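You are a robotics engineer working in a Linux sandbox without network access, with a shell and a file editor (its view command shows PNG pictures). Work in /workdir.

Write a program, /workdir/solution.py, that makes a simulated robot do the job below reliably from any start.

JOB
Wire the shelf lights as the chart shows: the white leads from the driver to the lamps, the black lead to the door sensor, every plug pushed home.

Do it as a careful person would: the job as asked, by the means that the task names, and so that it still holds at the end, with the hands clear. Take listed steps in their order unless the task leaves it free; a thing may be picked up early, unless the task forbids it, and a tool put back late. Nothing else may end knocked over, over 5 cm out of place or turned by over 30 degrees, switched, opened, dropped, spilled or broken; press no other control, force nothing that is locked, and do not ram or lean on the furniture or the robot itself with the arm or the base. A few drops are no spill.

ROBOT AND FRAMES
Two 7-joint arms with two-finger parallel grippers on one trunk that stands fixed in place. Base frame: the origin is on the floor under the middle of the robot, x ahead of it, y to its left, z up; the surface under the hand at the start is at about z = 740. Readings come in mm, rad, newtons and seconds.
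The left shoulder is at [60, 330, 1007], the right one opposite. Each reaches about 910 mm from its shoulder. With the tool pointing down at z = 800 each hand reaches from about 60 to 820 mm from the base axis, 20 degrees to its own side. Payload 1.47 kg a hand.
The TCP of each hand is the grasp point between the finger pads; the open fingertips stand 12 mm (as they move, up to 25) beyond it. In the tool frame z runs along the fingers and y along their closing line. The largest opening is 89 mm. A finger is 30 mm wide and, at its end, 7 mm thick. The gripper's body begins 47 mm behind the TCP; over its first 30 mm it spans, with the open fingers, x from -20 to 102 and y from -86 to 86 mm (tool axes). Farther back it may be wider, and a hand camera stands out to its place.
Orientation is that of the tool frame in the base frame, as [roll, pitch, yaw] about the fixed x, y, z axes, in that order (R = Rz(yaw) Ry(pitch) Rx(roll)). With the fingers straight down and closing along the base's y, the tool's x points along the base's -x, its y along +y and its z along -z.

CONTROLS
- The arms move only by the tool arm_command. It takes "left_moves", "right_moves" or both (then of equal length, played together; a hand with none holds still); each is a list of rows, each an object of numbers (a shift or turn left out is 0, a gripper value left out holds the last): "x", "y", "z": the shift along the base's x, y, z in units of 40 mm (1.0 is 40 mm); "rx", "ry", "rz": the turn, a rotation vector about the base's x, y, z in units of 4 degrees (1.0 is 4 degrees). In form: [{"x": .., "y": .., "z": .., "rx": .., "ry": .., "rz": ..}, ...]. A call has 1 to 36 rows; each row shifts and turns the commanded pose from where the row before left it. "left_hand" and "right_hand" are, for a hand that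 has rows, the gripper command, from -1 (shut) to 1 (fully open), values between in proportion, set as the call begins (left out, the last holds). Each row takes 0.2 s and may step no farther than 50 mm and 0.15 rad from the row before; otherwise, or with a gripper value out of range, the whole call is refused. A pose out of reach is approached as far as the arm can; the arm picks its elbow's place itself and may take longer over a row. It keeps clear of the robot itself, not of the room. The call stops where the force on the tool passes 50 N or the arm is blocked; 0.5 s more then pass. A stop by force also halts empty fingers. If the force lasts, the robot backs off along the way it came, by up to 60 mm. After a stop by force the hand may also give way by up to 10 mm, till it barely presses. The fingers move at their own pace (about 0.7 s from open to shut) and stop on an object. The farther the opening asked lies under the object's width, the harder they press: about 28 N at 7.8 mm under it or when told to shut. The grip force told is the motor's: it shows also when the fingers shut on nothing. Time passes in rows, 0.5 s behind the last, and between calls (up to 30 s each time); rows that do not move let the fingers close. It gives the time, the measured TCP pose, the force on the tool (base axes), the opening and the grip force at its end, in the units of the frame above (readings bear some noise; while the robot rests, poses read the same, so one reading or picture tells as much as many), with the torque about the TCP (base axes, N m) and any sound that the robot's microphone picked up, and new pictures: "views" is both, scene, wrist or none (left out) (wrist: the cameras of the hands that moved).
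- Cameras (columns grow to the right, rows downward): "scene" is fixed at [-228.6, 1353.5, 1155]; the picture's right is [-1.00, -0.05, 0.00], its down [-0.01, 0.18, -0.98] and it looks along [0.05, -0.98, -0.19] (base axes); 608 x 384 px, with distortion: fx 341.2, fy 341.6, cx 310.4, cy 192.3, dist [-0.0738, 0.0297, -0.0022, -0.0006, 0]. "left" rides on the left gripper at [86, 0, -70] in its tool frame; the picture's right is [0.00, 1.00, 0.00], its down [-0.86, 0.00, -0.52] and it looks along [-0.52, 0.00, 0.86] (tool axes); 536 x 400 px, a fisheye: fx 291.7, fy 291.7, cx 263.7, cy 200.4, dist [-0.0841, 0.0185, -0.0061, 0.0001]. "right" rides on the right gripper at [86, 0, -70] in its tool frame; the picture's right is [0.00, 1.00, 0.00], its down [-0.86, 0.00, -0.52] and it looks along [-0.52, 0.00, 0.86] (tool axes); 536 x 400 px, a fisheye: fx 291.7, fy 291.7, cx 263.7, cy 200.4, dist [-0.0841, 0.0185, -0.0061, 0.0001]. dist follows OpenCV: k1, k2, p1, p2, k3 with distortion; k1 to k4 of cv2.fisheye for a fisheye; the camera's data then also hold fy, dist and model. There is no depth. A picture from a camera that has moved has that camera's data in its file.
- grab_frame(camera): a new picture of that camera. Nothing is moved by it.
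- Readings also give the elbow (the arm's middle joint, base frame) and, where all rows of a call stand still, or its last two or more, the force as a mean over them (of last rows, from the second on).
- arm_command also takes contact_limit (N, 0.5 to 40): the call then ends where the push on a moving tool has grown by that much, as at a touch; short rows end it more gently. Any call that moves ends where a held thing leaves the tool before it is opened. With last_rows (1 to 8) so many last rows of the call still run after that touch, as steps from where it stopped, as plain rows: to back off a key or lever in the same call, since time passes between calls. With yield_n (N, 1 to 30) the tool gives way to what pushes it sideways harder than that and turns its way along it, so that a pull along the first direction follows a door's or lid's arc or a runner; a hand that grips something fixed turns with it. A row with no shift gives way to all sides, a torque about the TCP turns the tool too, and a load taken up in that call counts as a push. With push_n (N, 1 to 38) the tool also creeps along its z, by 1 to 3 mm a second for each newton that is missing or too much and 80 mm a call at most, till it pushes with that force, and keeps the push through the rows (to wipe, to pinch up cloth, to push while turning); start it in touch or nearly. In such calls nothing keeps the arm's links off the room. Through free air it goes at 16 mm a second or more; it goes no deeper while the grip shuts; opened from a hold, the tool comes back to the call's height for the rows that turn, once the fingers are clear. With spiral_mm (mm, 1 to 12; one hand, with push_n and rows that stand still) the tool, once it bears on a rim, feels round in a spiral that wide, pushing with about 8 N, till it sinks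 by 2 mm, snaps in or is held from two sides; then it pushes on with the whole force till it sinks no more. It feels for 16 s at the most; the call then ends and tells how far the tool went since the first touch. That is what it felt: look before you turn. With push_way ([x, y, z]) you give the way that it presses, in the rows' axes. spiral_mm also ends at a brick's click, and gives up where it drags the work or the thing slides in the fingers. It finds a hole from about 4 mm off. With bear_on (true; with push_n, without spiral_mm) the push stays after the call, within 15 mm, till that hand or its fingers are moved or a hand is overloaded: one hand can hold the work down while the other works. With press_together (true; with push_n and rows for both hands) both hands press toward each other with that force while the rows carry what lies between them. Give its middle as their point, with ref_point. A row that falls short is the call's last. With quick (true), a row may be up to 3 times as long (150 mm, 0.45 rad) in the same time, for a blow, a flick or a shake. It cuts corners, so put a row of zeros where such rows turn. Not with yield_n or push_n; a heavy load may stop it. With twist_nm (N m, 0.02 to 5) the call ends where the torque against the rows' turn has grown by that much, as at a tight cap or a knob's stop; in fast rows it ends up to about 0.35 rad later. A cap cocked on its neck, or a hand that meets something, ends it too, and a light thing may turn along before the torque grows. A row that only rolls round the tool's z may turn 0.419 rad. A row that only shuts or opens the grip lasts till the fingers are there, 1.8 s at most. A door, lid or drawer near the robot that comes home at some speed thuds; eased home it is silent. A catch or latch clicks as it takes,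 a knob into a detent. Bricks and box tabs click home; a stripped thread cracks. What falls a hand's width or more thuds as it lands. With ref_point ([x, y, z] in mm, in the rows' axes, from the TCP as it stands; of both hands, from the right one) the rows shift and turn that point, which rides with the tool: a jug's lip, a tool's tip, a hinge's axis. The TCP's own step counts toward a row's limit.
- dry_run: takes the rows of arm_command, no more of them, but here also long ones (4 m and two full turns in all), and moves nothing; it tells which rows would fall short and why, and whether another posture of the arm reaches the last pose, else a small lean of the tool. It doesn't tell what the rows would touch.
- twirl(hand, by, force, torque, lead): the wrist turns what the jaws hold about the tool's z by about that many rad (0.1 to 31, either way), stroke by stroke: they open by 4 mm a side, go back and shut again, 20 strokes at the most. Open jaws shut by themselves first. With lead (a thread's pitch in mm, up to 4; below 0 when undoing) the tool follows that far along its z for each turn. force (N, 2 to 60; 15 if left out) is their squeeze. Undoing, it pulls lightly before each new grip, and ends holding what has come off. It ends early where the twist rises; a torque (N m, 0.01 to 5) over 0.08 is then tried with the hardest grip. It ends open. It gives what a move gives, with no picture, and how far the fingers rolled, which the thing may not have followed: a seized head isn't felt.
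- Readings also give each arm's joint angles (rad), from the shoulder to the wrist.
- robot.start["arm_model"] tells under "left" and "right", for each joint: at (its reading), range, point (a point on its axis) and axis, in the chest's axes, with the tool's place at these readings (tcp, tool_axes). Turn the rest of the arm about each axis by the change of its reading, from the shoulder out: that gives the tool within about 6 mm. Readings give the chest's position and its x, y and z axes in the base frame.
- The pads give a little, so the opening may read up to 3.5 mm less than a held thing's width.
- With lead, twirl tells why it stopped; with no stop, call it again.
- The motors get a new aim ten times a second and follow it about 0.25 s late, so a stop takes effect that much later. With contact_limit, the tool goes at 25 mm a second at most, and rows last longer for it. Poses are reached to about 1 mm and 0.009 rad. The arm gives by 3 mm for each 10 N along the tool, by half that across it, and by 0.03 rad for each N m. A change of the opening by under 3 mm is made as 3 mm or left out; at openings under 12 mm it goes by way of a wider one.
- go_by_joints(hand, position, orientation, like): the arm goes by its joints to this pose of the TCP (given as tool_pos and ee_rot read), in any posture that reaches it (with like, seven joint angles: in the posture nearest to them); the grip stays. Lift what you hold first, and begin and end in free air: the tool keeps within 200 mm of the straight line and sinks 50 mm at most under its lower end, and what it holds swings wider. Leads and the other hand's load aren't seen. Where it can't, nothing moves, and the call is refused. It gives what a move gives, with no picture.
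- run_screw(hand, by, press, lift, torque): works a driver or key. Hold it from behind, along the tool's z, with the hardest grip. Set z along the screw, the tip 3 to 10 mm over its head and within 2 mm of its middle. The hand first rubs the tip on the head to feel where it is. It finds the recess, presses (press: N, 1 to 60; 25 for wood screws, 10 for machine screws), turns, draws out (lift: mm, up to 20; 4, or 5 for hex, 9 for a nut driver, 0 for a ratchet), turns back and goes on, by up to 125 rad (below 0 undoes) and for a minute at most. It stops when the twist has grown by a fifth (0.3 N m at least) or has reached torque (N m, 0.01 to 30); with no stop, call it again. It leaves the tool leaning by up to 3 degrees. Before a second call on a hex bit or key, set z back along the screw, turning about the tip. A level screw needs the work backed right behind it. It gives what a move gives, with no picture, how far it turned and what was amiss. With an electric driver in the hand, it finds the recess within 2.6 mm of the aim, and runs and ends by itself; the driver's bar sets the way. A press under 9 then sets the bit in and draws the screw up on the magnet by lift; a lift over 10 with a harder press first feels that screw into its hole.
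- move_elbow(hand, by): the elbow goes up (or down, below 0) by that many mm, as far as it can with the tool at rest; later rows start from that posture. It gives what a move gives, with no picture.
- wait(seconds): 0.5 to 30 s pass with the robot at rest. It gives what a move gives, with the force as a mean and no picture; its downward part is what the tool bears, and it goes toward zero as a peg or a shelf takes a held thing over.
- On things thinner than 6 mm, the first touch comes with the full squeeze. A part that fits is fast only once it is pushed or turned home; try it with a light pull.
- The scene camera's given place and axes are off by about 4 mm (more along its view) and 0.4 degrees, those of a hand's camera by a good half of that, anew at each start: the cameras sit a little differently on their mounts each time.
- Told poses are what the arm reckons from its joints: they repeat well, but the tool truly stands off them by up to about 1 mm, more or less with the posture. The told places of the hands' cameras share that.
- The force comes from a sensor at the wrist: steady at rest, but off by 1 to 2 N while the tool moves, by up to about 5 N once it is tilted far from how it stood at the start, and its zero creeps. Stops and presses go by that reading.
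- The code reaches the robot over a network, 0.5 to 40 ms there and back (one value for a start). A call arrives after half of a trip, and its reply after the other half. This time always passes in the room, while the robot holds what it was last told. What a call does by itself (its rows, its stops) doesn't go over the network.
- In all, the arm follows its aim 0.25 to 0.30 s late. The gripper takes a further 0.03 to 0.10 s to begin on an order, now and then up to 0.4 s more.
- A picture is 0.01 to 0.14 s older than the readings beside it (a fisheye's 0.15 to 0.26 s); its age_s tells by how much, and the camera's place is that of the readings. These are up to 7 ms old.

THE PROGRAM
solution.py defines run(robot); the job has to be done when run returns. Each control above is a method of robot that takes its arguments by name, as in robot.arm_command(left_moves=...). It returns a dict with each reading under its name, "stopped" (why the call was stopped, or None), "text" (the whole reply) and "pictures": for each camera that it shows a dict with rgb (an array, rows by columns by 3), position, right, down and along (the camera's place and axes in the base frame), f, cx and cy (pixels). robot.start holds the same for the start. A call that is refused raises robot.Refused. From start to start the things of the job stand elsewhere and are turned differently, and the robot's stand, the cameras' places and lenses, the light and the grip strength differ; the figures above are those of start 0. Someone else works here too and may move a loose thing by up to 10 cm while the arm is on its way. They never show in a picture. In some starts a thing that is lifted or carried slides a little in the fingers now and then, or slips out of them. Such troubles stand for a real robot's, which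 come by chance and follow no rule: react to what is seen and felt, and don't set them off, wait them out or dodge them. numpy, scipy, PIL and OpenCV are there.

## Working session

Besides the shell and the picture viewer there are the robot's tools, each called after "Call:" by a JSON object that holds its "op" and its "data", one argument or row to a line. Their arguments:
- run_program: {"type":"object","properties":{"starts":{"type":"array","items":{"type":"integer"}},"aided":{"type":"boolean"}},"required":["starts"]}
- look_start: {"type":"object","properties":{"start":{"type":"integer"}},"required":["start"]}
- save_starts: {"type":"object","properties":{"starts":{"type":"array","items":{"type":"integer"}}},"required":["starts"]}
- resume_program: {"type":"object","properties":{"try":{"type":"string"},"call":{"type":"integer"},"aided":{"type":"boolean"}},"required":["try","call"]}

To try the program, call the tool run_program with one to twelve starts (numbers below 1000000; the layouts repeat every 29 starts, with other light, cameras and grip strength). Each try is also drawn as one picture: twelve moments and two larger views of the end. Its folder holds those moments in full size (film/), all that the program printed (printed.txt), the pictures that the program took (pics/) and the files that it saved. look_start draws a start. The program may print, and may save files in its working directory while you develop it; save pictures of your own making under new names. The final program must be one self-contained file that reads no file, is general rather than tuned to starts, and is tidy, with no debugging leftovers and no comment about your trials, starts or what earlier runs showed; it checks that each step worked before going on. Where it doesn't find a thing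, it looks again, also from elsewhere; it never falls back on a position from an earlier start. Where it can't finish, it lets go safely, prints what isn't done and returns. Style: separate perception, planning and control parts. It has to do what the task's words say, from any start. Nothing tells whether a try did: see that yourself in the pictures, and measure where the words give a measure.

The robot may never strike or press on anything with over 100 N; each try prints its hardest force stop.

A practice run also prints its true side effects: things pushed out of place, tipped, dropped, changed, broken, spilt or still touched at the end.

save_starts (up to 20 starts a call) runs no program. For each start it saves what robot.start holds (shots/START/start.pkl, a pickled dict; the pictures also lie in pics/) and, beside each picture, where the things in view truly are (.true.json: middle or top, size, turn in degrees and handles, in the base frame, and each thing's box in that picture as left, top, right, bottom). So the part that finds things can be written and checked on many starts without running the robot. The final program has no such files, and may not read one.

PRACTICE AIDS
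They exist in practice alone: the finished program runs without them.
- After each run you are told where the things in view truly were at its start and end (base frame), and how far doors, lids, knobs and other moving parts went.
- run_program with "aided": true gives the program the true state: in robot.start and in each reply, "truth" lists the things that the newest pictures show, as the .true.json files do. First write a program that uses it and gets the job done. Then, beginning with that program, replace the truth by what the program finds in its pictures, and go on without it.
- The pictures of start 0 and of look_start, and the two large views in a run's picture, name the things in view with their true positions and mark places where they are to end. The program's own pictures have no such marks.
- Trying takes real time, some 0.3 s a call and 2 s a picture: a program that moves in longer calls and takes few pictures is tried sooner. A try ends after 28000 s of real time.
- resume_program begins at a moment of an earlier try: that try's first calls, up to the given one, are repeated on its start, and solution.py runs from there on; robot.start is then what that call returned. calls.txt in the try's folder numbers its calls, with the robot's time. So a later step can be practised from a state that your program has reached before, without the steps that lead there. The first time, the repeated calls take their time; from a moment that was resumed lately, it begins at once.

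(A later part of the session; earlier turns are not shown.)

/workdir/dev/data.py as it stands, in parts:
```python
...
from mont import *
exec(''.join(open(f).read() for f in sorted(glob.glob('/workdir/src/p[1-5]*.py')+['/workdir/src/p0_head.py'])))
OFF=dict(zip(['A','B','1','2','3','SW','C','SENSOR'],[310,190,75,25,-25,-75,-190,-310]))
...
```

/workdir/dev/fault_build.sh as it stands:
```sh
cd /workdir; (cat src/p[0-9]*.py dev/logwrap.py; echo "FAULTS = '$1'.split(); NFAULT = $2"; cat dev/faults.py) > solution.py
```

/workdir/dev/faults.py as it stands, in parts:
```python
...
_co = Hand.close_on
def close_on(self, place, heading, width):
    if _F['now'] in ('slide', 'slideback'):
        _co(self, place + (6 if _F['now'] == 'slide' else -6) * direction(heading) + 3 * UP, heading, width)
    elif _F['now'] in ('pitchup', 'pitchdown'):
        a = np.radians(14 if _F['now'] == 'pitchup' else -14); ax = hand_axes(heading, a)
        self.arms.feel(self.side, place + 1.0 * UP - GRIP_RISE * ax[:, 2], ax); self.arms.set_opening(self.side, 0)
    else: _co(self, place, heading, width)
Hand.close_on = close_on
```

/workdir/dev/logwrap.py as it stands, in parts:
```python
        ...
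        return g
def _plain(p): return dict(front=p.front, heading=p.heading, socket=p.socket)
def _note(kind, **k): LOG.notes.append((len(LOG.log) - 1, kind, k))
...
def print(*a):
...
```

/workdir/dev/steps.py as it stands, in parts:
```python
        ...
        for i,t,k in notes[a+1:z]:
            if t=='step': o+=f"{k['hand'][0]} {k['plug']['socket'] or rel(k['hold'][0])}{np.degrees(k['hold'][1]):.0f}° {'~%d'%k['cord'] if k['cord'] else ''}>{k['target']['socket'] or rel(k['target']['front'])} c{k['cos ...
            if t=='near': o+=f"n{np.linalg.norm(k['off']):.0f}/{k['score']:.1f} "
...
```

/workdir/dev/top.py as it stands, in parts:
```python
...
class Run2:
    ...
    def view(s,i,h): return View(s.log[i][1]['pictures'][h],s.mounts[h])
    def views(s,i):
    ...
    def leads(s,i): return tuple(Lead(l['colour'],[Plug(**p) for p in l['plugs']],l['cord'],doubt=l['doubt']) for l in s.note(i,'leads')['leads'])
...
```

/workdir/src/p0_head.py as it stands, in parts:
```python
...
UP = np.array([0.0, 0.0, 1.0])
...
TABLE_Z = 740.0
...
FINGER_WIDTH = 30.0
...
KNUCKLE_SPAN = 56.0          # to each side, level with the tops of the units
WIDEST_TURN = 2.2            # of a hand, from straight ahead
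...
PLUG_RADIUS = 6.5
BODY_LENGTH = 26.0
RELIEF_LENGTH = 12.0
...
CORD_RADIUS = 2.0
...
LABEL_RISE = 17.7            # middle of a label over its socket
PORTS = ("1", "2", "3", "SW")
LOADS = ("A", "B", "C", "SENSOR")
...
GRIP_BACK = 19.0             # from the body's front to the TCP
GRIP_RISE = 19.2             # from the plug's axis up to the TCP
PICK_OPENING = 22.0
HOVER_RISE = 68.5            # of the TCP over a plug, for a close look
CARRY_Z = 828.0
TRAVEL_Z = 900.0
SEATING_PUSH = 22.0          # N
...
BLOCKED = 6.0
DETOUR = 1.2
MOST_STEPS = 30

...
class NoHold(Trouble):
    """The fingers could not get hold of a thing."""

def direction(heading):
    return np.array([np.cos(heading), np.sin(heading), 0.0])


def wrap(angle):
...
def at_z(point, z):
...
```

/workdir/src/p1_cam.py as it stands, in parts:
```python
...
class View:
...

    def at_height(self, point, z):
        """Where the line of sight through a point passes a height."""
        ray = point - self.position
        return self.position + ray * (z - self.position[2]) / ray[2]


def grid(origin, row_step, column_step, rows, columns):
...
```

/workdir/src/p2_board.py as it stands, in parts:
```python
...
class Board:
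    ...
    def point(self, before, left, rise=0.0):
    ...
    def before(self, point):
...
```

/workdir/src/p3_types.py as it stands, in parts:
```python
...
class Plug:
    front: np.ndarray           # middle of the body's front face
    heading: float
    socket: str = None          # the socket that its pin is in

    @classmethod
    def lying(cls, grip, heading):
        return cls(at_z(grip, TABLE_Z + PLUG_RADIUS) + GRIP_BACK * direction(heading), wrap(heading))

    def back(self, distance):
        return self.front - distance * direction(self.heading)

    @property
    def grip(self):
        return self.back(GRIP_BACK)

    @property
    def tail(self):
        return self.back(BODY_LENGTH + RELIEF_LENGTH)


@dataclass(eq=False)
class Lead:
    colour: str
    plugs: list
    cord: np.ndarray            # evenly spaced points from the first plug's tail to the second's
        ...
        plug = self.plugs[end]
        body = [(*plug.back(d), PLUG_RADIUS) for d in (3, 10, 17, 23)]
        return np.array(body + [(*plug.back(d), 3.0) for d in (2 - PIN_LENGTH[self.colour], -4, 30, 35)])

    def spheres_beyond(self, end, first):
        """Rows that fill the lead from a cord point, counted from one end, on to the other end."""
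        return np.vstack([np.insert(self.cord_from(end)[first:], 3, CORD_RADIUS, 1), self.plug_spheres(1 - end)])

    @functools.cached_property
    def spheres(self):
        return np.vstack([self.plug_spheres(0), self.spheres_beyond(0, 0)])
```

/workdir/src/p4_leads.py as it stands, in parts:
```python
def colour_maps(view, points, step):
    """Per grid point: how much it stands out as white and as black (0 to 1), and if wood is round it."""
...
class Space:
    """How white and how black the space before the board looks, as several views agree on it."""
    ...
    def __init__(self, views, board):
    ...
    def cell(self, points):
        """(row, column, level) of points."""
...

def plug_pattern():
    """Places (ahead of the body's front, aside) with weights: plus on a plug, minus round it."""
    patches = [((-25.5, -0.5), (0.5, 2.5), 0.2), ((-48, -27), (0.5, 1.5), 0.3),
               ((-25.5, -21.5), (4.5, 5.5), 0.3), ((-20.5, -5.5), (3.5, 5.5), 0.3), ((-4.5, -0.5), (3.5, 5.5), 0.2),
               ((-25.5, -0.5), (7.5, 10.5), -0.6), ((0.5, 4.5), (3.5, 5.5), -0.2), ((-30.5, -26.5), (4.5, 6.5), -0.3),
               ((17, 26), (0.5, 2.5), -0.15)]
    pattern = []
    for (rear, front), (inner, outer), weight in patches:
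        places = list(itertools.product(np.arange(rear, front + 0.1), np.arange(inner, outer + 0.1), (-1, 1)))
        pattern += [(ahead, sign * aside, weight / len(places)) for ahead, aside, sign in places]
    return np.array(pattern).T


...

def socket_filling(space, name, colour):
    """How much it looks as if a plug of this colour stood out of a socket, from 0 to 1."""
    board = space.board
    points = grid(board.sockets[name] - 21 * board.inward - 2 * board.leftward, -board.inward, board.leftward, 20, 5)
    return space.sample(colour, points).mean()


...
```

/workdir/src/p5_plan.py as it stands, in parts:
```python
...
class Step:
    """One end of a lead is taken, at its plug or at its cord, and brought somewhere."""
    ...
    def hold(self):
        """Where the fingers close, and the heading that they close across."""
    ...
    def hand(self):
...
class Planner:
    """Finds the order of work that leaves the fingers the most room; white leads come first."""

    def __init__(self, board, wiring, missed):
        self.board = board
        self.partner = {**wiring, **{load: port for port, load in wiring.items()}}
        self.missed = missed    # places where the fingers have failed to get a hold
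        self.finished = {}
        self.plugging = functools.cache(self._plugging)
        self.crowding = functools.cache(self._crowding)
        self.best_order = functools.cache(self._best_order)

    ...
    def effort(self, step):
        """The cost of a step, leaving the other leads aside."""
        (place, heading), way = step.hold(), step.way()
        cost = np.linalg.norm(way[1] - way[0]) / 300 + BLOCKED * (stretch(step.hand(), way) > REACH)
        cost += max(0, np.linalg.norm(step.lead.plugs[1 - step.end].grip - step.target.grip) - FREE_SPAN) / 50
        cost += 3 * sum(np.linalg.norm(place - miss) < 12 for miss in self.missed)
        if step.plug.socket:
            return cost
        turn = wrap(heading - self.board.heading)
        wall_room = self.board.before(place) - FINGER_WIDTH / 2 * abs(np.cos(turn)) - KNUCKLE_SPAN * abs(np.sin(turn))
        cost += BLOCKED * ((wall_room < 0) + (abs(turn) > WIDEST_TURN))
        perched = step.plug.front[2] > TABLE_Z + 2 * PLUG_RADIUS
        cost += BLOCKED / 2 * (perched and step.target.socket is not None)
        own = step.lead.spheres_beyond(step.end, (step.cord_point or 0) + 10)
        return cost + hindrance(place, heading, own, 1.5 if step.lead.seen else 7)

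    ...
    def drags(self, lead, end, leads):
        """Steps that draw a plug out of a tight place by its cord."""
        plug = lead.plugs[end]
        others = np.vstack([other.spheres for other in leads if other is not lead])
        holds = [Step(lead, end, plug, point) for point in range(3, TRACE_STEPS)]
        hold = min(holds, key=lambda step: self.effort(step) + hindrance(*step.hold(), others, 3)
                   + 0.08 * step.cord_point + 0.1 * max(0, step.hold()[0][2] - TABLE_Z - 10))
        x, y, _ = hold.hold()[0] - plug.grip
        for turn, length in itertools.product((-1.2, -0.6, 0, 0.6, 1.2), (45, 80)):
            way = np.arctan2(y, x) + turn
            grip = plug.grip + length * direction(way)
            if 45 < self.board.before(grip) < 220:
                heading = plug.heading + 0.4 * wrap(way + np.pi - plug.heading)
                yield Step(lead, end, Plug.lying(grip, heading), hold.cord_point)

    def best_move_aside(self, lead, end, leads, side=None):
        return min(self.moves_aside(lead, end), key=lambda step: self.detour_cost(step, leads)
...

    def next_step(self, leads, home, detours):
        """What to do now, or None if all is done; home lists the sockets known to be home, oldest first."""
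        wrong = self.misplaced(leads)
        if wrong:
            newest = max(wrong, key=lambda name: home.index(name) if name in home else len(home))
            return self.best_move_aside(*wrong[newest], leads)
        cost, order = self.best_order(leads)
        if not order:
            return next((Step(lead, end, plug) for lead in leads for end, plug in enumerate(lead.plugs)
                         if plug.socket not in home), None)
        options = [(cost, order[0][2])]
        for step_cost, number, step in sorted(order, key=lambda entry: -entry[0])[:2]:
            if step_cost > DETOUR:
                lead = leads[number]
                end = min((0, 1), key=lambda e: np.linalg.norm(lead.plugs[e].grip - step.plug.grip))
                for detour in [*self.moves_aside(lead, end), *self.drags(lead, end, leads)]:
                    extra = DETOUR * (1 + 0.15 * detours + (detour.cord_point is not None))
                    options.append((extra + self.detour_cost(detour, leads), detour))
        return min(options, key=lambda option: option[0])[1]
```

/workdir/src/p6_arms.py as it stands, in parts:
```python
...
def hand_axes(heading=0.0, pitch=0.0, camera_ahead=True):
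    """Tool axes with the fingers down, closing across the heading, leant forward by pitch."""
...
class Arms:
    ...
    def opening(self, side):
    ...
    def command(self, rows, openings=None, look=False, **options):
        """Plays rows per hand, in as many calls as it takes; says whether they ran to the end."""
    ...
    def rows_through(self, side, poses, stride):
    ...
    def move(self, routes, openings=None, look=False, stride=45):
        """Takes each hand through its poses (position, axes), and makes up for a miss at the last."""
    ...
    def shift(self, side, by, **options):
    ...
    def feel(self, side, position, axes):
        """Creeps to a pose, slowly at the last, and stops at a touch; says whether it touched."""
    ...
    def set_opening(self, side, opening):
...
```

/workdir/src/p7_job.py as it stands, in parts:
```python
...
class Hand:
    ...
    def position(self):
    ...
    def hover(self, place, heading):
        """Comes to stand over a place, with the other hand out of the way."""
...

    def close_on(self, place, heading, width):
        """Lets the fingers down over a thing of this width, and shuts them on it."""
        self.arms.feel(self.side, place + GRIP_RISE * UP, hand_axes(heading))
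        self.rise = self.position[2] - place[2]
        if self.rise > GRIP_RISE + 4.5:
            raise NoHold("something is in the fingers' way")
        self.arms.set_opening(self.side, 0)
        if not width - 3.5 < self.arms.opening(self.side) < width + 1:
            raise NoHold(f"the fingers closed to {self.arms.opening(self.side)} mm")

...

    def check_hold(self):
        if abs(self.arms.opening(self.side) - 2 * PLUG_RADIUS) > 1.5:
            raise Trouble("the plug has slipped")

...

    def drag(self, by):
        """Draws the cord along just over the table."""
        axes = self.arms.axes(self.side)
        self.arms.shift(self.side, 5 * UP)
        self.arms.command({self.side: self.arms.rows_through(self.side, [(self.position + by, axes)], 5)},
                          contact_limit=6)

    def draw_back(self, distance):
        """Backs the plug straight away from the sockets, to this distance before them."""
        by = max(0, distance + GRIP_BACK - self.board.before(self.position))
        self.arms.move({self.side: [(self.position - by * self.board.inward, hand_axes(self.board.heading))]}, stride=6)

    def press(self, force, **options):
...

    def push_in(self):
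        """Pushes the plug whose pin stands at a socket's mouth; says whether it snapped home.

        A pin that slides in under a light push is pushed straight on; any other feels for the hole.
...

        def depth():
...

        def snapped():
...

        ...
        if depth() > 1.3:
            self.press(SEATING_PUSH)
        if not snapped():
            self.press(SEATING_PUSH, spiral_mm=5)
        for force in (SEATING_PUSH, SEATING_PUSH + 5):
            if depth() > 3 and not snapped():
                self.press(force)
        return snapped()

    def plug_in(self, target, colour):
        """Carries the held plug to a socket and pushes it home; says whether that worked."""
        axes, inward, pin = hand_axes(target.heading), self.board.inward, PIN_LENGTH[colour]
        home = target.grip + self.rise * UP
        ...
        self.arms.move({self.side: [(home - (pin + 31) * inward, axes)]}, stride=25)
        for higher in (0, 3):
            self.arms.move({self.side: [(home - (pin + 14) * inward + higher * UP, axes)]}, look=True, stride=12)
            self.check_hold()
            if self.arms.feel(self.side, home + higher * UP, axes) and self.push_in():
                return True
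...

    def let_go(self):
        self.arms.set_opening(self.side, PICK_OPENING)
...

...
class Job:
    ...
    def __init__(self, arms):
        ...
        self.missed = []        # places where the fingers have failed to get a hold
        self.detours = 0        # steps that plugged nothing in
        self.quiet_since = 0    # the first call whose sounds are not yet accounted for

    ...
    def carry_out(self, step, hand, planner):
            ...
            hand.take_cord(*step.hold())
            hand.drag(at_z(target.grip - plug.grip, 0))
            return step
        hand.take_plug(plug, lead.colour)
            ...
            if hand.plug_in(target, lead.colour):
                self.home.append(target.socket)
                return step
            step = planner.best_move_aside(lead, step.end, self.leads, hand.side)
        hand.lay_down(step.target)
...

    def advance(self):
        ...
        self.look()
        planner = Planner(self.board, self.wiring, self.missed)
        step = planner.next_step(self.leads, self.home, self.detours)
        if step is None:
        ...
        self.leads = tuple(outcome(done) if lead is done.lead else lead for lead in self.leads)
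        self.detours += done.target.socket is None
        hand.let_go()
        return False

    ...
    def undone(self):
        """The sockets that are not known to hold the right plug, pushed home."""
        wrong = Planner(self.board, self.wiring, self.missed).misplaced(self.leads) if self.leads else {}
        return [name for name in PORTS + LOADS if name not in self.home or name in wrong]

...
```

```bash
cd /workdir && python3 - <<'E'
def sub(f,a,b):
    s=open('src/'+f).read(); assert s.count(a)==1,(f,a,s.count(a)); open('src/'+f,'w').write(s.replace(a,b))
sub('p0_head.py','''def direction(heading):
    return np.array([np.cos(heading), np.sin(heading), 0.0])
''','''def direction(heading, pitch=0.0):
    return np.array([np.cos(heading) * np.cos(pitch), np.sin(heading) * np.cos(pitch), np.sin(pitch)])
''')
sub('p0_head.py','MOST_STEPS = 30','MOST_STEPS = 45')
sub('p0_head.py','''HOVER_RISE = 68.5            # of the TCP over a plug, for a close look
''','''HOVER_RISE = 68.5            # of the TCP over a plug, for a close look
LOOKING_ROOM = 40.0          # nearer to the sockets, the units hide a plug from that look
''')
sub('p0_head.py','''PORTS = ("1"''','''WORK_DEPTH = 270.0           # of the table before the sockets
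PORTS = ("1"''')
sub('p1_cam.py','''    def at_height(self, point, z):
        """Where the line of sight through a point passes a height."""
        ray = point - self.position
        return self.position + ray * (z - self.position[2]) / ray[2]
''','''    def at_height(self, points, z):
        """Where the lines of sight through points pass a height."""
        rays = points - self.position
        return self.position + rays * (z - self.position[2]) / rays[..., 2:]
''')
sub('p3_types.py','''    socket: str = None          # the socket that its pin is in

    @classmethod
    def lying(cls, grip, heading):
        return cls(at_z(grip, TABLE_Z + PLUG_RADIUS) + GRIP_BACK * direction(heading), wrap(heading))

    def back(self, distance):
        return self.front - distance * direction(self.heading)
''','''    socket: str = None          # the socket that its pin is in
    pitch: float = 0.0          # nose up

    @classmethod
    def about(cls, grip, heading, pitch=0.0):
        return cls(grip + GRIP_BACK * direction(heading, pitch), wrap(heading), pitch=pitch)

    @classmethod
    def lying(cls, grip, heading, pitch=0.0):
        """A plug on the table: flat, or tipped back over its body's rear edge."""
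        height = PLUG_RADIUS + (BODY_LENGTH - GRIP_BACK) * np.sin(pitch)
        return cls.about(at_z(grip, TABLE_Z + height), heading, pitch)

    def back(self, distance):
        return self.front - distance * direction(self.heading, self.pitch)
''')
sub('p3_types.py','''        return self.back(BODY_LENGTH + RELIEF_LENGTH)
''','''        return self.back(BODY_LENGTH + RELIEF_LENGTH)

    @property
    def perched(self):
        """Whether it rests on a raised cord, where its place is too unsure to aim it at a socket."""
        return self.socket is None and (self.grip[2] > TABLE_Z + 13 or not -0.2 < self.pitch < 0.4)
''')
s=open('src/p4_leads.py').read()
a=s.index('def plug_pattern():'); b=s.index('def socket_filling(')
s=s[:a]+'''@functools.cache
def plug_pattern():
    """Places (ahead of the body's front, aside) with weights: plus on a plug, minus round it."""
    patches = [((-25.5, -0.5), (0.5, 2.5), 0.2), ((-48, -27), (0.5, 1.5), 0.3),
               ((-25.5, -21.5), (4.5, 5.5), 0.3), ((-20.5, -5.5), (3.5, 5.5), 0.3), ((-4.5, -0.5), (3.5, 5.5), 0.2),
               ((-25.5, -0.5), (7.5, 10.5), -0.6), ((0.5, 4.5), (3.5, 5.5), -0.2), ((-30.5, -26.5), (4.5, 6.5), -0.3),
               ((17, 26), (0.5, 2.5), -0.15)]
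    pattern = []
    for (rear, front), (inner, outer), weight in patches:
        places = list(itertools.product(np.arange(rear, front + 0.1), np.arange(inner, outer + 0.1), (-1, 1)))
        pattern += [(ahead, sign * aside, weight / len(places)) for ahead, aside, sign in places]
    return np.array(pattern).T


def pattern_on(plug):
    """The pattern's points laid on a plug, and their weights."""
    ahead, aside, weights = plug_pattern()
    return plug.back(-ahead[:, None]) + aside[:, None] * direction(plug.heading + np.pi / 2), weights


def fit_plug(sample, guess, level=True):
    """The plug near a guess that best fits what sample(points) tells, and how well.

    A level fit keeps the guess's height and pitch.
    """
    def plug(change):
        x, y, turn, z, tip = np.append(change, [0, 0])[:5]
        return Plug.about(guess.grip + [x, y, z], guess.heading + turn / 20, guess.pitch + tip / 20)

    def misfit(change):
        points, weights = pattern_on(plug(change))
        return -sample(points) @ weights

    size = 3 if level else 5
    fit = minimize(misfit, np.zeros(size), method="Nelder-Mead",
                   options={"initial_simplex": 1.5 * np.eye(size + 1, size, -1), "xatol": 0.05})
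    return plug(fit.x), -fit.fun


def loose_plugs(space, colour):
    """What looks like plugs lying on the table or on cords: (plug, likeness), the likeliest first."""
    headings, levels = np.radians(np.arange(-180, 180, 10)), (1, 4, 7)
    looks = [cv2.resize(space.looks[colour][level], None, fx=0.5, fy=0.5, interpolation=cv2.INTER_AREA)
             for level in levels]
    scores = []
    for heading in headings:
        points, weights = pattern_on(Plug.about(space.origin, heading))
        rows, columns, _ = np.rint(space.cell(points) / 2).astype(int).T + 24
        kernel = np.zeros((49, 49), np.float32)
        np.add.at(kernel, (rows, columns), weights)
        scores.append([cv2.filter2D(look, -1, kernel, borderType=cv2.BORDER_CONSTANT) for look in looks])
    score, turn = np.max(scores, 0) * space.bench[::2, ::2], np.argmax(scores, 0)
    score[:, :int(space.cell(space.board.point(8, 0))[0] / 2)] = 0
    sample, found = functools.partial(space.sample, colour), []
    for k, row, column in np.argwhere((score > 0.33) & (score == ndimage.maximum_filter(score, (1, 5, 5)))):
        grip = space.origin + [2 * row + 0.5, 2 * column + 0.5, levels[k]] @ space.steps
        if k == 0 or space.board.before(grip) > 45:
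            plug, likeness = fit_plug(sample, Plug.about(grip, headings[turn[k, row, column]]))
            found.append((plug, likeness - 0.12 * (k > 0)))
    distinct = []
    for plug, likeness in sorted(found, key=lambda f: -f[1]):
        covered = [other.back(d) for other, _ in distinct for d in range(0, 45, 11)]
        if all(np.linalg.norm((plug.back(BODY_LENGTH / 2) - place)[:2]) > 10 for place in covered):
            distinct.append((plug, likeness))
    return [(fit_plug(sample, plug, level=False)[0], likeness) for plug, likeness in distinct[:8]]


def find_plug_near(view, guess, colour):
    """The plug that a close view shows about where one is expected, and how plainly."""
    step, corner = 0.5, guess.grip - [60, 60, 0]
    looks = colour_maps(view, grid(corner, (step, 0, 0), (0, step, 0), 241, 241), step)[0][colour]

    def sample(points):
        return ndimage.map_coordinates(looks, (view.at_height(points, corner[2]) - corner).T[:2] / step, order=1)

    guesses = [Plug.about(guess.grip + d * direction(guess.heading), guess.heading, guess.pitch) for d in (-4, 0, 4)]
    return max((fit_plug(sample, near) for near in guesses), key=lambda fit: fit[1])


'''+s[b:]
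open('src/p4_leads.py','w').write(s)

sub('p5_plan.py','''    def __init__(self, board, wiring, missed):''','''    def __init__(self, board, wiring, missed=(), detours=0):''')
sub('p5_plan.py','''        self.finished = {}
''','''        self.detours = detours  # steps since a plug last went home
        self.finished = {}
''')
sub('p5_plan.py','''        wall_room = self.board.before(place) - FINGER_WIDTH / 2 * abs(np.cos(turn)) - KNUCKLE_SPAN * abs(np.sin(turn))
        cost += BLOCKED * ((wall_room < 0) + (abs(turn) > WIDEST_TURN))
        perched = step.plug.front[2] > TABLE_Z + 2 * PLUG_RADIUS
        cost += BLOCKED / 2 * (perched and step.target.socket is not None)
''','''        room = max(LOOKING_ROOM, FINGER_WIDTH / 2 * abs(np.cos(turn)) + KNUCKLE_SPAN * abs(np.sin(turn)))
        cost += BLOCKED * (self.board.before(place) < room) + BLOCKED * (abs(turn) > WIDEST_TURN)
        cost += BLOCKED / 2 * (step.plug.perched and step.target.socket is not None)
''')
sub('p5_plan.py','''        """Steps that draw a plug out of a tight place by its cord."""''','''        """Steps that draw a plug out of a tight place by its cord; the farther, the longer it has been stuck."""''')
sub('p5_plan.py','''        x, y, _ = hold.hold()[0] - plug.grip
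        for turn, length in itertools.product((-1.2, -0.6, 0, 0.6, 1.2), (45, 80)):
            way = np.arctan2(y, x) + turn
            grip = plug.grip + length * direction(way)
            if 45 < self.board.before(grip) < 220:
                heading = plug.heading + 0.4 * wrap(way + np.pi - plug.heading)
                yield Step(lead, end, Plug.lying(grip, heading), hold.cord_point)
''','''        x, y, _ = hold.hold()[0] - plug.grip
        for turn, length in itertools.product((-1.2, -0.6, 0, 0.6, 1.2), (45, 80)):
            way = np.arctan2(y, x) + turn
            grip = plug.grip + (length + 25 * min(self.detours, 3)) * direction(way)
            heading = plug.heading + 0.4 * wrap(way + np.pi - plug.heading)
            step = Step(lead, end, Plug.lying(grip, heading), hold.cord_point)
            if all(45 < self.board.before(place) < WORK_DEPTH for place in (step.target.tail, grip, step.way()[1])):
                yield step
''')
sub('p5_plan.py','def next_step(self, leads, home, detours):','def next_step(self, leads, home):')
sub('p5_plan.py','0.15 * detours','0.15 * self.detours')

s=open('src/p7_job.py').read()
a=s.index('    def close_on(self'); b=s.index('    def check_hold(self')
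s=s[:a]+'''    def close_on(self, place, heading, width, pitch=0.0):
        """Lets the fingers down over a thing of this width, and shuts them on it."""
        axes = hand_axes(heading, pitch)
        rise = GRIP_RISE + 9 * np.sin(pitch)
        if pitch:
            self.arms.move({self.side: [(place - (rise + 35) * axes[:, 2], axes)]})
        self.arms.feel(self.side, place - rise * axes[:, 2], axes)
        self.rise = (place - self.position) @ axes[:, 2]
        if self.rise > rise + 4.5:
            raise NoHold("something is in the fingers' way")
        self.arms.set_opening(self.side, 0)
        if not width - 3.5 < self.arms.opening(self.side) < width + 1:
            raise NoHold(f"the fingers closed to {self.arms.opening(self.side)} mm")

    def take_plug(self, plug, colour):
        """Takes a plug so that it lies square in the fingers, also one that rests nose up."""
        self.hover(plug.grip, plug.heading)
        if plug.socket:
            self.close_on(plug.back(GRIP_BACK + 3), plug.heading, 2 * PLUG_RADIUS)
            return
        pitch = min(plug.pitch, 0.28) if plug.pitch > 0.12 else 0.0
        guess = plug if plug.perched else Plug.lying(plug.grip, plug.heading, pitch)
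        near, likeness = find_plug_near(self.arms.view(self.side), guess, colour)
        if likeness < 0.45 or np.linalg.norm(near.grip - plug.grip) > 10:
            raise NoHold("the plug isn't where it was seen")
        self.close_on(Plug.lying(near.grip, near.heading, pitch).grip, near.heading, 2 * PLUG_RADIUS, pitch)

    def take_cord(self, place, heading):
        place = at_z(place, TABLE_Z + PLUG_RADIUS)
        self.hover(place, heading)
        self.close_on(place, heading, 2 * CORD_RADIUS + 0.5)

'''+s[b:]
a=s.index('    def drag(self'); b=s.index('    def draw_back(self')
s=s[:a]+'''    def drag(self, by):
        """Draws the cord along just over the table; says whether it came freely."""
        self.arms.shift(self.side, 5 * UP)
        rows = self.arms.rows_through(self.side, [(self.position + by, self.arms.axes(self.side))], 5)
        return self.arms.command({self.side: rows}, contact_limit=4)

'''+s[b:]
open('src/p7_job.py','w').write(s)
sub('p7_job.py','def push_in(self):','def push_in(self, force):')
sub('p7_job.py','''            self.press(SEATING_PUSH)
        if not snapped():
            self.press(SEATING_PUSH, spiral_mm=5)
        for force in (SEATING_PUSH, SEATING_PUSH + 5):
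            if depth() > 3 and not snapped():
                self.press(force)
''','''            self.press(force)
        if not snapped():
            self.press(force, spiral_mm=5)
        if depth() > 4.2 and not snapped():
            self.press(force)
''')
sub('p7_job.py','for higher in (0, 3):','for higher, force in ((0, SEATING_PUSH), (3, SEATING_PUSH + 4)):')
sub('p7_job.py','(pin + 14) * inward + higher * UP, axes)]}, look=True, stride=12)','(pin + 14) * inward + higher * UP, axes)]}, look=True, stride=12)')
sub('p7_job.py','and self.push_in():','and self.push_in(force):')
sub('p7_job.py','''    def let_go(self):''','''    def touches_board(self):
        """Whether the fingers may bear on the sockets' face, and so have stopped the plug short."""
        return self.board.before(self.position) < FINGER_WIDTH / 2 + 2

    def let_go(self):''')
sub('p7_job.py','''        self.detours = 0        # steps that plugged nothing in''','''        self.detours = 0        # steps since a plug last went home''')
sub('p7_job.py','''            hand.drag(at_z(target.grip - plug.grip, 0))
''','''            if not hand.drag(at_z(target.grip - plug.grip, 0)):
                self.home.clear()       # the tug may have loosened any of them
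''')
sub('p7_job.py','''                self.home.append(target.socket)
                return step
''','''                if not hand.touches_board():
                    self.home.append(target.socket)
                return step
''')
sub('p7_job.py','''        planner = Planner(self.board, self.wiring, self.missed)
        step = planner.next_step(self.leads, self.home, self.detours)''','''        planner = Planner(self.board, self.wiring, self.missed, self.detours)
        step = planner.next_step(self.leads, self.home)''')
sub('p7_job.py','''        self.detours += done.target.socket is None
''','''        self.detours = 0 if done.target.socket else self.detours + 1
''')
sub('p7_job.py','Planner(self.board, self.wiring, self.missed).misplaced','Planner(self.board, self.wiring).misplaced')
s=open('dev/logwrap.py').read()
s=s.replace("heading=p.heading, socket=p.socket)","heading=p.heading, socket=p.socket, pitch=p.pitch)")
open('dev/logwrap.py','w').write(s)
s=open('dev/faults.py').read()
s=s.replace("def close_on(self, place, heading, width):","def close_on(self, place, heading, width, pitch=0.0):").replace("else: _co(self, place, heading, width)","else: _co(self, place, heading, width, pitch)")
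open('dev/faults.py','w').write(s)
s=open('dev/steps.py').read()
s=s.replace("""{np.degrees(k['hold'][1]):.0f}° ""","""{np.degrees(k['hold'][1]):.0f}°{'^%.0f'%np.degrees(k['plug']['pitch']) if abs(k['plug'].get('pitch',0))>.04 else ''} """)
open('dev/steps.py','w').write(s)
E
cat > dev/t35.py <<'E'
__name__='x'; exec(open('/workdir/dev/top.py').read())
for path in sys.argv[1:]:
    R=Run2(path); b=R.board; o=[]; prev=(); T=0
    for i in R.surveys[:16]:
        t=time.time(); sp=Space(R.views(i)[:4],b); old=R.leads(i); s=''
        for c,n in (('white',3),('black',1)):
            lp=loose_plugs(sp,c)
            for p in [p for l in old if l.colour==c for p in l.plugs if not p.socket]:
                q=min(lp,key=lambda f:np.linalg.norm(f[0].grip-p.grip))[0]; d=q.grip-p.grip
                if np.linalg.norm(d[:2])>2.5 or abs(q.grip[2]-746.5)>2.5 or abs(q.pitch)>.07: s+=f'[{c[0]}{b.before(p.grip):.0f} d{np.linalg.norm(d[:2]):.0f} z{q.grip[2]-740:.0f} {np.degrees(q.pitch):.0f}°]'
        T+=time.time()-t
        o.append(s or '.')
    print(path[5:],*o,round(T/len(o),1),flush=True)
E
export OMP_NUM_THREADS=1; ls -d runs/013* runs/016* runs/017_start{1,10,21,22} | xargs -P2 -n3 python3 dev/t35.py
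```

```text
013_start37 . . . [w137 d1 z10 0°] . . [w57 d1 z8 6°] . . . 3.8
013_start30 . . . . . . . . [b65 d1 z5 6°] . 3.8
013_start33 [w87 d1 z8 5°] [w87 d0 z8 5°][w140 d0 z8 5°][w51 d1 z10 0°][w58 d0 z8 5°] [w139 d0 z8 5°][w58 d0 z8 5°] [w50 d1 z8 5°][w138 d0 z8 5°] . . . . . . 3.4
013_start39 . [w128 d0 z10 0°][w64 d0 z8 5°][w120 d1 z10 0°] [w123 d1 z10 1°][w126 d0 z10 -0°] [w123 d1 z9 3°] . . [w114 d0 z4 11°] . . . 3.5
013_start36 . [w170 d0 z10 -0°] [w172 d1 z10 0°] [w118 d1 z8 5°] [w118 d0 z9 4°][w167 d1 z10 0°] [w118 d1 z9 4°] . . . 2.7
013_start40 . . [w99 d1 z8 5°] . [w100 d0 z8 5°] . [w97 d0 z8 5°] [w51 d1 z9 3°] [w50 d0 z8 5°] . . . 2.8
013_start42 . . . . . . [b64 d0 z4 5°] . . . 2.5
013_start51 [w132 d3 z6 0°][w129 d3 z6 0°][w93 d3 z6 0°][w122 d2 z4 5°][b93 d4 z4 7°][b119 d3 z4 6°] [w131 d3 z6 0°][w129 d3 z6 0°][w93 d3 z6 0°][w122 d2 z4 5°][b94 d3 z4 6°][b160 d2 z4 6°] [w132 d3 z6 0°][w129 d3 z6 0°][w90 d3 z6 0°][b93 d4 z4 7°][b160 d3 z4 6°] [w69 d3 z4 5°][w132 d3 z6 0°][w128 d3 z6 0°][w90 d3 z6 0°][w128 d2 z1 -0°][b94 d4 z4 7°][b161 d3 z4 6°] [w68 d3 z4 5°][w89 d3 z5 4°][w132 d3 z6 0°][w128 d3 z6 0°][b94 d4 z4 7°][b160 d3 z4 6°] [w89 d3 z5 5°][w132 d3 z6 0°][w128 d3 z6 0°][b94 d4 z4 7°][b160 d3 z2 1°] [w83 d3 z6 0°][w121 d3 z6 0°][b94 d4 z4 6°][b161 d3 z2 3°] [w72 d3 z6 0°][b94 d3 z6 -0°][b160 d3 z5 5°] [b93 d3 z6 0°][b160 d3 z4 6°] [b91 d3 z6 0°][b109 d20 z6 0°] [b91 d3 z6 0°][b110 d22 z6 0°] [b91 d3 z6 0°] . . 2.4
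013_start48 [w91 d1 z10 0°][w92 d0 z8 5°][w103 d0 z8 5°] [w63 d1 z9 3°][w91 d1 z10 -0°][w92 d0 z10 1°][w57 d1 z8 5°] [w90 d1 z10 -0°][w63 d1 z8 5°][w57 d1 z8 5°] [w87 d1 z8 5°][w57 d1 z8 5°] [w147 d1 z10 0°][w88 d1 z8 4°] . [w147 d1 z10 -0°] . . . 2.6
013_start52 . [b87 d1 z4 7°][b63 d0 z1 -0°] [b63 d0 z5 5°] . [b63 d0 z5 5°] [b63 d0 z4 6°] [b63 d0 z5 5°] . . . 2.6
013_start50 [b95 d1 z8 7°] . . . [b95 d0 z8 6°] . [b95 d1 z8 6°] . . 2.7
013_start56 [w58 d0 z8 5°] . [w58 d0 z8 5°][w54 d0 z8 5°] . [w58 d1 z8 5°] [w138 d0 z8 5°] . . . . 2.5
016_start1008 . . . [w121 d0 z4 5°] . . . . . . . 2.6
016_start4711 [b78 d0 z4 6°] [b65 d0 z4 6°][b63 d0 z4 6°] . [b63 d0 z4 5°] [b63 d0 z4 6°] [b65 d0 z4 6°][b63 d0 z4 6°] [b63 d0 z4 6°] [b63 d0 z5 5°] . . 2.6
016_start12345 . . [b125 d1 z2 11°] [b106 d0 z4 6°] [b107 d1 z4 6°] [b107 d0 z5 6°] [b108 d0 z4 6°] [b107 d1 z4 7°] [b107 d1 z5 6°] . . 2.9
016_start83 [w78 d0 z4 5°][w96 d0 z4 5°] [w74 d0 z5 6°] [w74 d0 z5 6°] [w74 d0 z5 6°] [w74 d0 z5 5°] . . . . . 2.7
016_start2350 . . . . . . . . [b66 d0 z5 7°] . 2.6
016_start84 . . . . . . . . . 2.8
016_start86 . . . . . . . . . 2.7
016_start9004 . [b66 d0 z5 6°] . . [b66 d0 z5 6°] [w95 d0 z5 5°][b67 d0 z4 6°] . [b83 d1 z3 11°] . 2.6
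017_start10 [w115 d0 z8 5°] [w128 d0 z8 5°][w64 d0 z8 5°][w120 d1 z10 0°] [w127 d0 z10 -0°][w122 d1 z10 0°][w53 d0 z10 0°] [w123 d1 z10 0°][w127 d0 z9 4°] [w124 d1 z10 0°][w28 d1 z10 0°] [w124 d1 z10 0°][w58 d0 z9 2°] . [b119 d1 z10 -0°] . [w56 d1 z16 -21°] [w59 d1 z16 -21°] [w132 d0 z18 8°] [w130 d1 z12 -5°] [w159 d1 z10 -0°] . . 2.6
017_start1 . . . . . . . . . . . . . . . 2.6
017_start21 . [w73 d0 z8 5°] [w73 d0 z8 5°] . [w60 d0 z8 5°] [w59 d0 z8 5°] [w46 d0 z8 5°] [w68 d0 z8 5°] . . [w64 d0 z8 5°][w156 d0 z10 -8°] [w28 d1 z10 -0°] [w29 d1 z10 -0°] [w74 d0 z10 -0°] [w153 d1 z10 0°] . 2.8
017_start22 [b118 d0 z5 6°] [b93 d1 z-5 -0°][b159 d1 z1 -0°] . [b159 d0 z5 5°] . . . [b159 d0 z4 6°] [b159 d0 z4 6°][b93 d1 z0 6°] [w105 d1 z10 0°][b159 d0 z4 6°][b93 d1 z1 0°] [w122 d1 z10 0°][b159 d1 z2 0°][b93 d1 z2 1°] [w134 d1 z10 0°] [w172 d1 z10 -0°] [w179 d1 z10 -0°] [w200 d1 z10 -0°][b159 d0 z4 6°] [w207 d1 z10 -0°][b159 d0 z5 5°] 2.7
```

```bash
cd /workdir && wc -l src/*.py && cat build.sh && cat src/p0_head.py src/p1_cam.py
```

```text
   97 src/p0_head.py
   89 src/p1_cam.py
  197 src/p2_board.py
   69 src/p3_types.py
  242 src/p4_leads.py
  224 src/p5_plan.py
  118 src/p6_arms.py
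  312 src/p7_job.py
 1348 total
#!/bin/sh
cd /workdir; if [ "$1" = final ]; then cat src/p[0-9]*.py > solution.py; else cat src/p[0-9]*.py dev/logwrap.py > solution.py; fi; python3 -c "import ast;ast.parse(open('solution.py').read())"; python3 -m pyflakes solution.py 2>/dev/null
"""Wire the shelf lights as the chart shows.

Perception   cameras, the mounting strip and its sockets, the chart, the leads.
Planning     which plug goes where next, with which hand, and where fingers fit.
Control      arm moves, picking a plug up, pushing it home, checking it.

Lengths are in mm and positions in the base frame; a heading is an angle about
the vertical (rad), and a plug's heading is the way its pin points.
"""
import contextlib
import functools
import itertools
from dataclasses import dataclass, field

import cv2
import numpy as np
from scipy import ndimage
from scipy.optimize import minimize
from scipy.spatial.transform import Rotation
from scipy.special import expit

SIDES = ("left", "right")
UP = np.array([0.0, 0.0, 1.0])

# The robot.
TABLE_Z = 740.0
SHOULDER = {"left": np.array([60.0, 330.0]), "right": np.array([60.0, -330.0])}
REACH = 690.0                # level distance from the shoulder, fingers down
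FULL_OPENING = 89.0
FINGER_WIDTH = 30.0
FINGER_THICKNESS = 8.2       # with its pad
FINGERTIP_OPEN = 12.0        # beyond the TCP
KNUCKLE_SPAN = 56.0          # to each side, level with the tops of the units
WIDEST_TURN = 2.2            # of a hand, from straight ahead
CAMERA_PLACE = np.array([86.0, 0.0, -70.0])
CAMERA_AXES = np.array([[0.0, 1.0, 0.0], [-0.8563, 0.0, -0.5165], [-0.5165, 0.0, 0.8563]])

# The parts.
PLUG_RADIUS = 6.5
BODY_LENGTH = 26.0
RELIEF_LENGTH = 12.0
PIN_LENGTH = {"white": 10.0, "black": 14.0}
CORD_RADIUS = 2.0
CORD_LENGTH = 412.0
FREE_SPAN = 300.0            # with its plugs farther apart, a lead pulls
DROOP_LENGTH = 80.0          # over which a cord sinks from a socket to the table
SOCKET_RISE = 43.5           # over the table
HOLE_SAG = 2.1               # seen from above, a hole looks this much lower
LABEL_RISE = 17.7            # middle of a label over its socket
WORK_DEPTH = 270.0           # of the table before the sockets
PORTS = ("1", "2", "3", "SW")
LOADS = ("A", "B", "C", "SENSOR")

# How a cord is followed in the pictures.
TRACE_STEPS = 25             # from a plug to the cord's middle
TRACE_WIDTH = 700            # ways kept at each step

# How a plug is taken.
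GRIP_BACK = 19.0             # from the body's front to the TCP
GRIP_RISE = 19.2             # from the plug's axis up to the TCP
PICK_OPENING = 22.0
HOVER_RISE = 68.5            # of the TCP over a plug, for a close look
LOOKING_ROOM = 40.0          # nearer to the sockets, the units hide a plug from that look
CARRY_Z = 828.0
TRAVEL_Z = 900.0
SEATING_PUSH = 22.0          # N

# Costs in planning; carrying a plug for 300 mm costs 1.
BLOCKED = 6.0
DETOUR = 1.2
MOST_STEPS = 45


class Trouble(Exception):
    """A step did not work out."""


class NoHold(Trouble):
    """The fingers could not get hold of a thing."""


def direction(heading, pitch=0.0):
    return np.array([np.cos(heading) * np.cos(pitch), np.sin(heading) * np.cos(pitch), np.sin(pitch)])


def wrap(angle):
    return (angle + np.pi) % (2 * np.pi) - np.pi


def at_z(point, z):
    return np.array([point[0], point[1], z])


def colour_for(socket):
    return "black" if socket in ("SW", "SENSOR") else "white"


# =============================================================================
# Perception: cameras
# =============================================================================

@dataclass
class Mount:
    """How a camera sits on its hand against what is told: a shift, and a turn about the TCP (tool axes)."""
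    shift: tuple = (0.0, 0.0, 0.0)
    turn: tuple = (0.0, 0.0, 0.0)


class View:
    """A picture of a hand's fisheye camera, with the camera's pose."""

    def __init__(self, picture, mount):
        self.rgb = picture["rgb"]
        u, _, vt = np.linalg.svd(np.array([picture[k] for k in ("right", "down", "along")]))
        told_axes = (u @ vt).T @ CAMERA_AXES
        self.tcp = picture["position"] - told_axes @ CAMERA_PLACE
        self.tool_axes = told_axes @ Rotation.from_rotvec(mount.turn).as_matrix()
        self.axes = CAMERA_AXES @ self.tool_axes.T
        self.position = self.tcp + self.tool_axes @ (CAMERA_PLACE + mount.shift)
        self.focal = np.array([picture["f"], picture.get("fy", picture["f"])])
        self.centre = np.array([picture["cx"], picture["cy"]])
        self.lens = np.append(np.asarray(picture["dist"])[3::-1], 1.0)

    def project(self, points):
        q = (np.asarray(points) - self.position) @ self.axes.T
        radius = np.hypot(q[..., 0], q[..., 1]) + 1e-9
        angle = np.arctan2(radius, q[..., 2])
        scale = angle * np.polyval(self.lens, angle ** 2) / radius
        return q[..., :2] * scale[..., None] * self.focal + self.centre

    def sample(self, image, points):
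        """Values of a one-channel image where the points show."""
        uv = self.project(points)
        return ndimage.map_coordinates(image, [uv[..., 1], uv[..., 0]], order=1, mode="nearest")

    def warp(self, points):
        """The picture drawn on a grid of points, and where the lens covers that grid."""
        uv = self.project(points).astype(np.float32)
        rows, columns = self.rgb.shape[:2]
        inside = ((uv > 1).all(-1) & (uv < [columns - 2, rows - 2]).all(-1)
                  & (np.linalg.norm((uv - self.centre) / self.focal, axis=-1) < 0.93))
        drawn = cv2.remap(self.rgb, uv[..., 0], uv[..., 1], cv2.INTER_CUBIC,
                          borderMode=cv2.BORDER_REPLICATE)
        return drawn.astype(np.float32), inside

    def behind_fingers(self, points):
        """Whether the fully open fingers may hide these points."""
        eye = (self.position - self.tcp) @ self.tool_axes
        rays = (points - self.position) @ self.tool_axes
        passing = eye + rays * (FINGER_WIDTH / 2 + 2 - eye[0]) / np.minimum(rays[..., :1], -1e-6)
        return (passing[..., 2] < FINGERTIP_OPEN + 3) & (np.abs(passing[..., 1]) > 27)

    def at_height(self, points, z):
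        """Where the lines of sight through points pass a height."""
        rays = points - self.position
        return self.position + rays * (z - self.position[2]) / rays[..., 2:]


def grid(origin, row_step, column_step, rows, columns):
    return (np.asarray(origin, float) + np.arange(rows)[:, None, None] * np.asarray(row_step)
            + np.arange(columns)[None, :, None] * np.asarray(column_step))


def blur(image, sigma):
    return cv2.GaussianBlur(image, (0, 0), sigma)


def find_mount_shift(pictures, opening):
    """How far a camera sits from its told place (tool axes), from its open fingers' outline."""
    grey = blur(np.max([p["rgb"].mean(2) for p in pictures], 0), 0.7)
    view = View(pictures[0], Mount())
    flank = opening / 2 + FINGER_THICKNESS
    outline = [(flank - y, FINGERTIP_OPEN, 0.0, 0.5) for y in np.linspace(1.5, 5, 8)]
    outline += [(flank, FINGERTIP_OPEN - z, 0.4, 0.0) for z in np.linspace(2, 11, 12)]
    edge = np.array([(FINGER_WIDTH / 2, s * y, z) for y, z, _, _ in outline for s in (-1, 1)])
    outward = np.array([(0.0, s * y, z) for _, _, y, z in outline for s in (-1, 1)])
    shift = np.zeros(3)
    for span, step in ((10.0, 0.5), (1.0, 0.1)):
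        steps = np.arange(-span, span + step / 2, step)
        shifts = shift + np.stack(np.meshgrid(steps, steps, steps), -1).reshape(-1, 3)
        inner, outer = (view.sample(grey, view.tcp + (points - shifts[:, None]) @ view.tool_axes.T)
                        for points in (edge - outward, edge + outward))
        shift = shifts[((outer - inner) / np.sqrt(inner + outer + 30)).mean(1).argmax()]
    return shift
```

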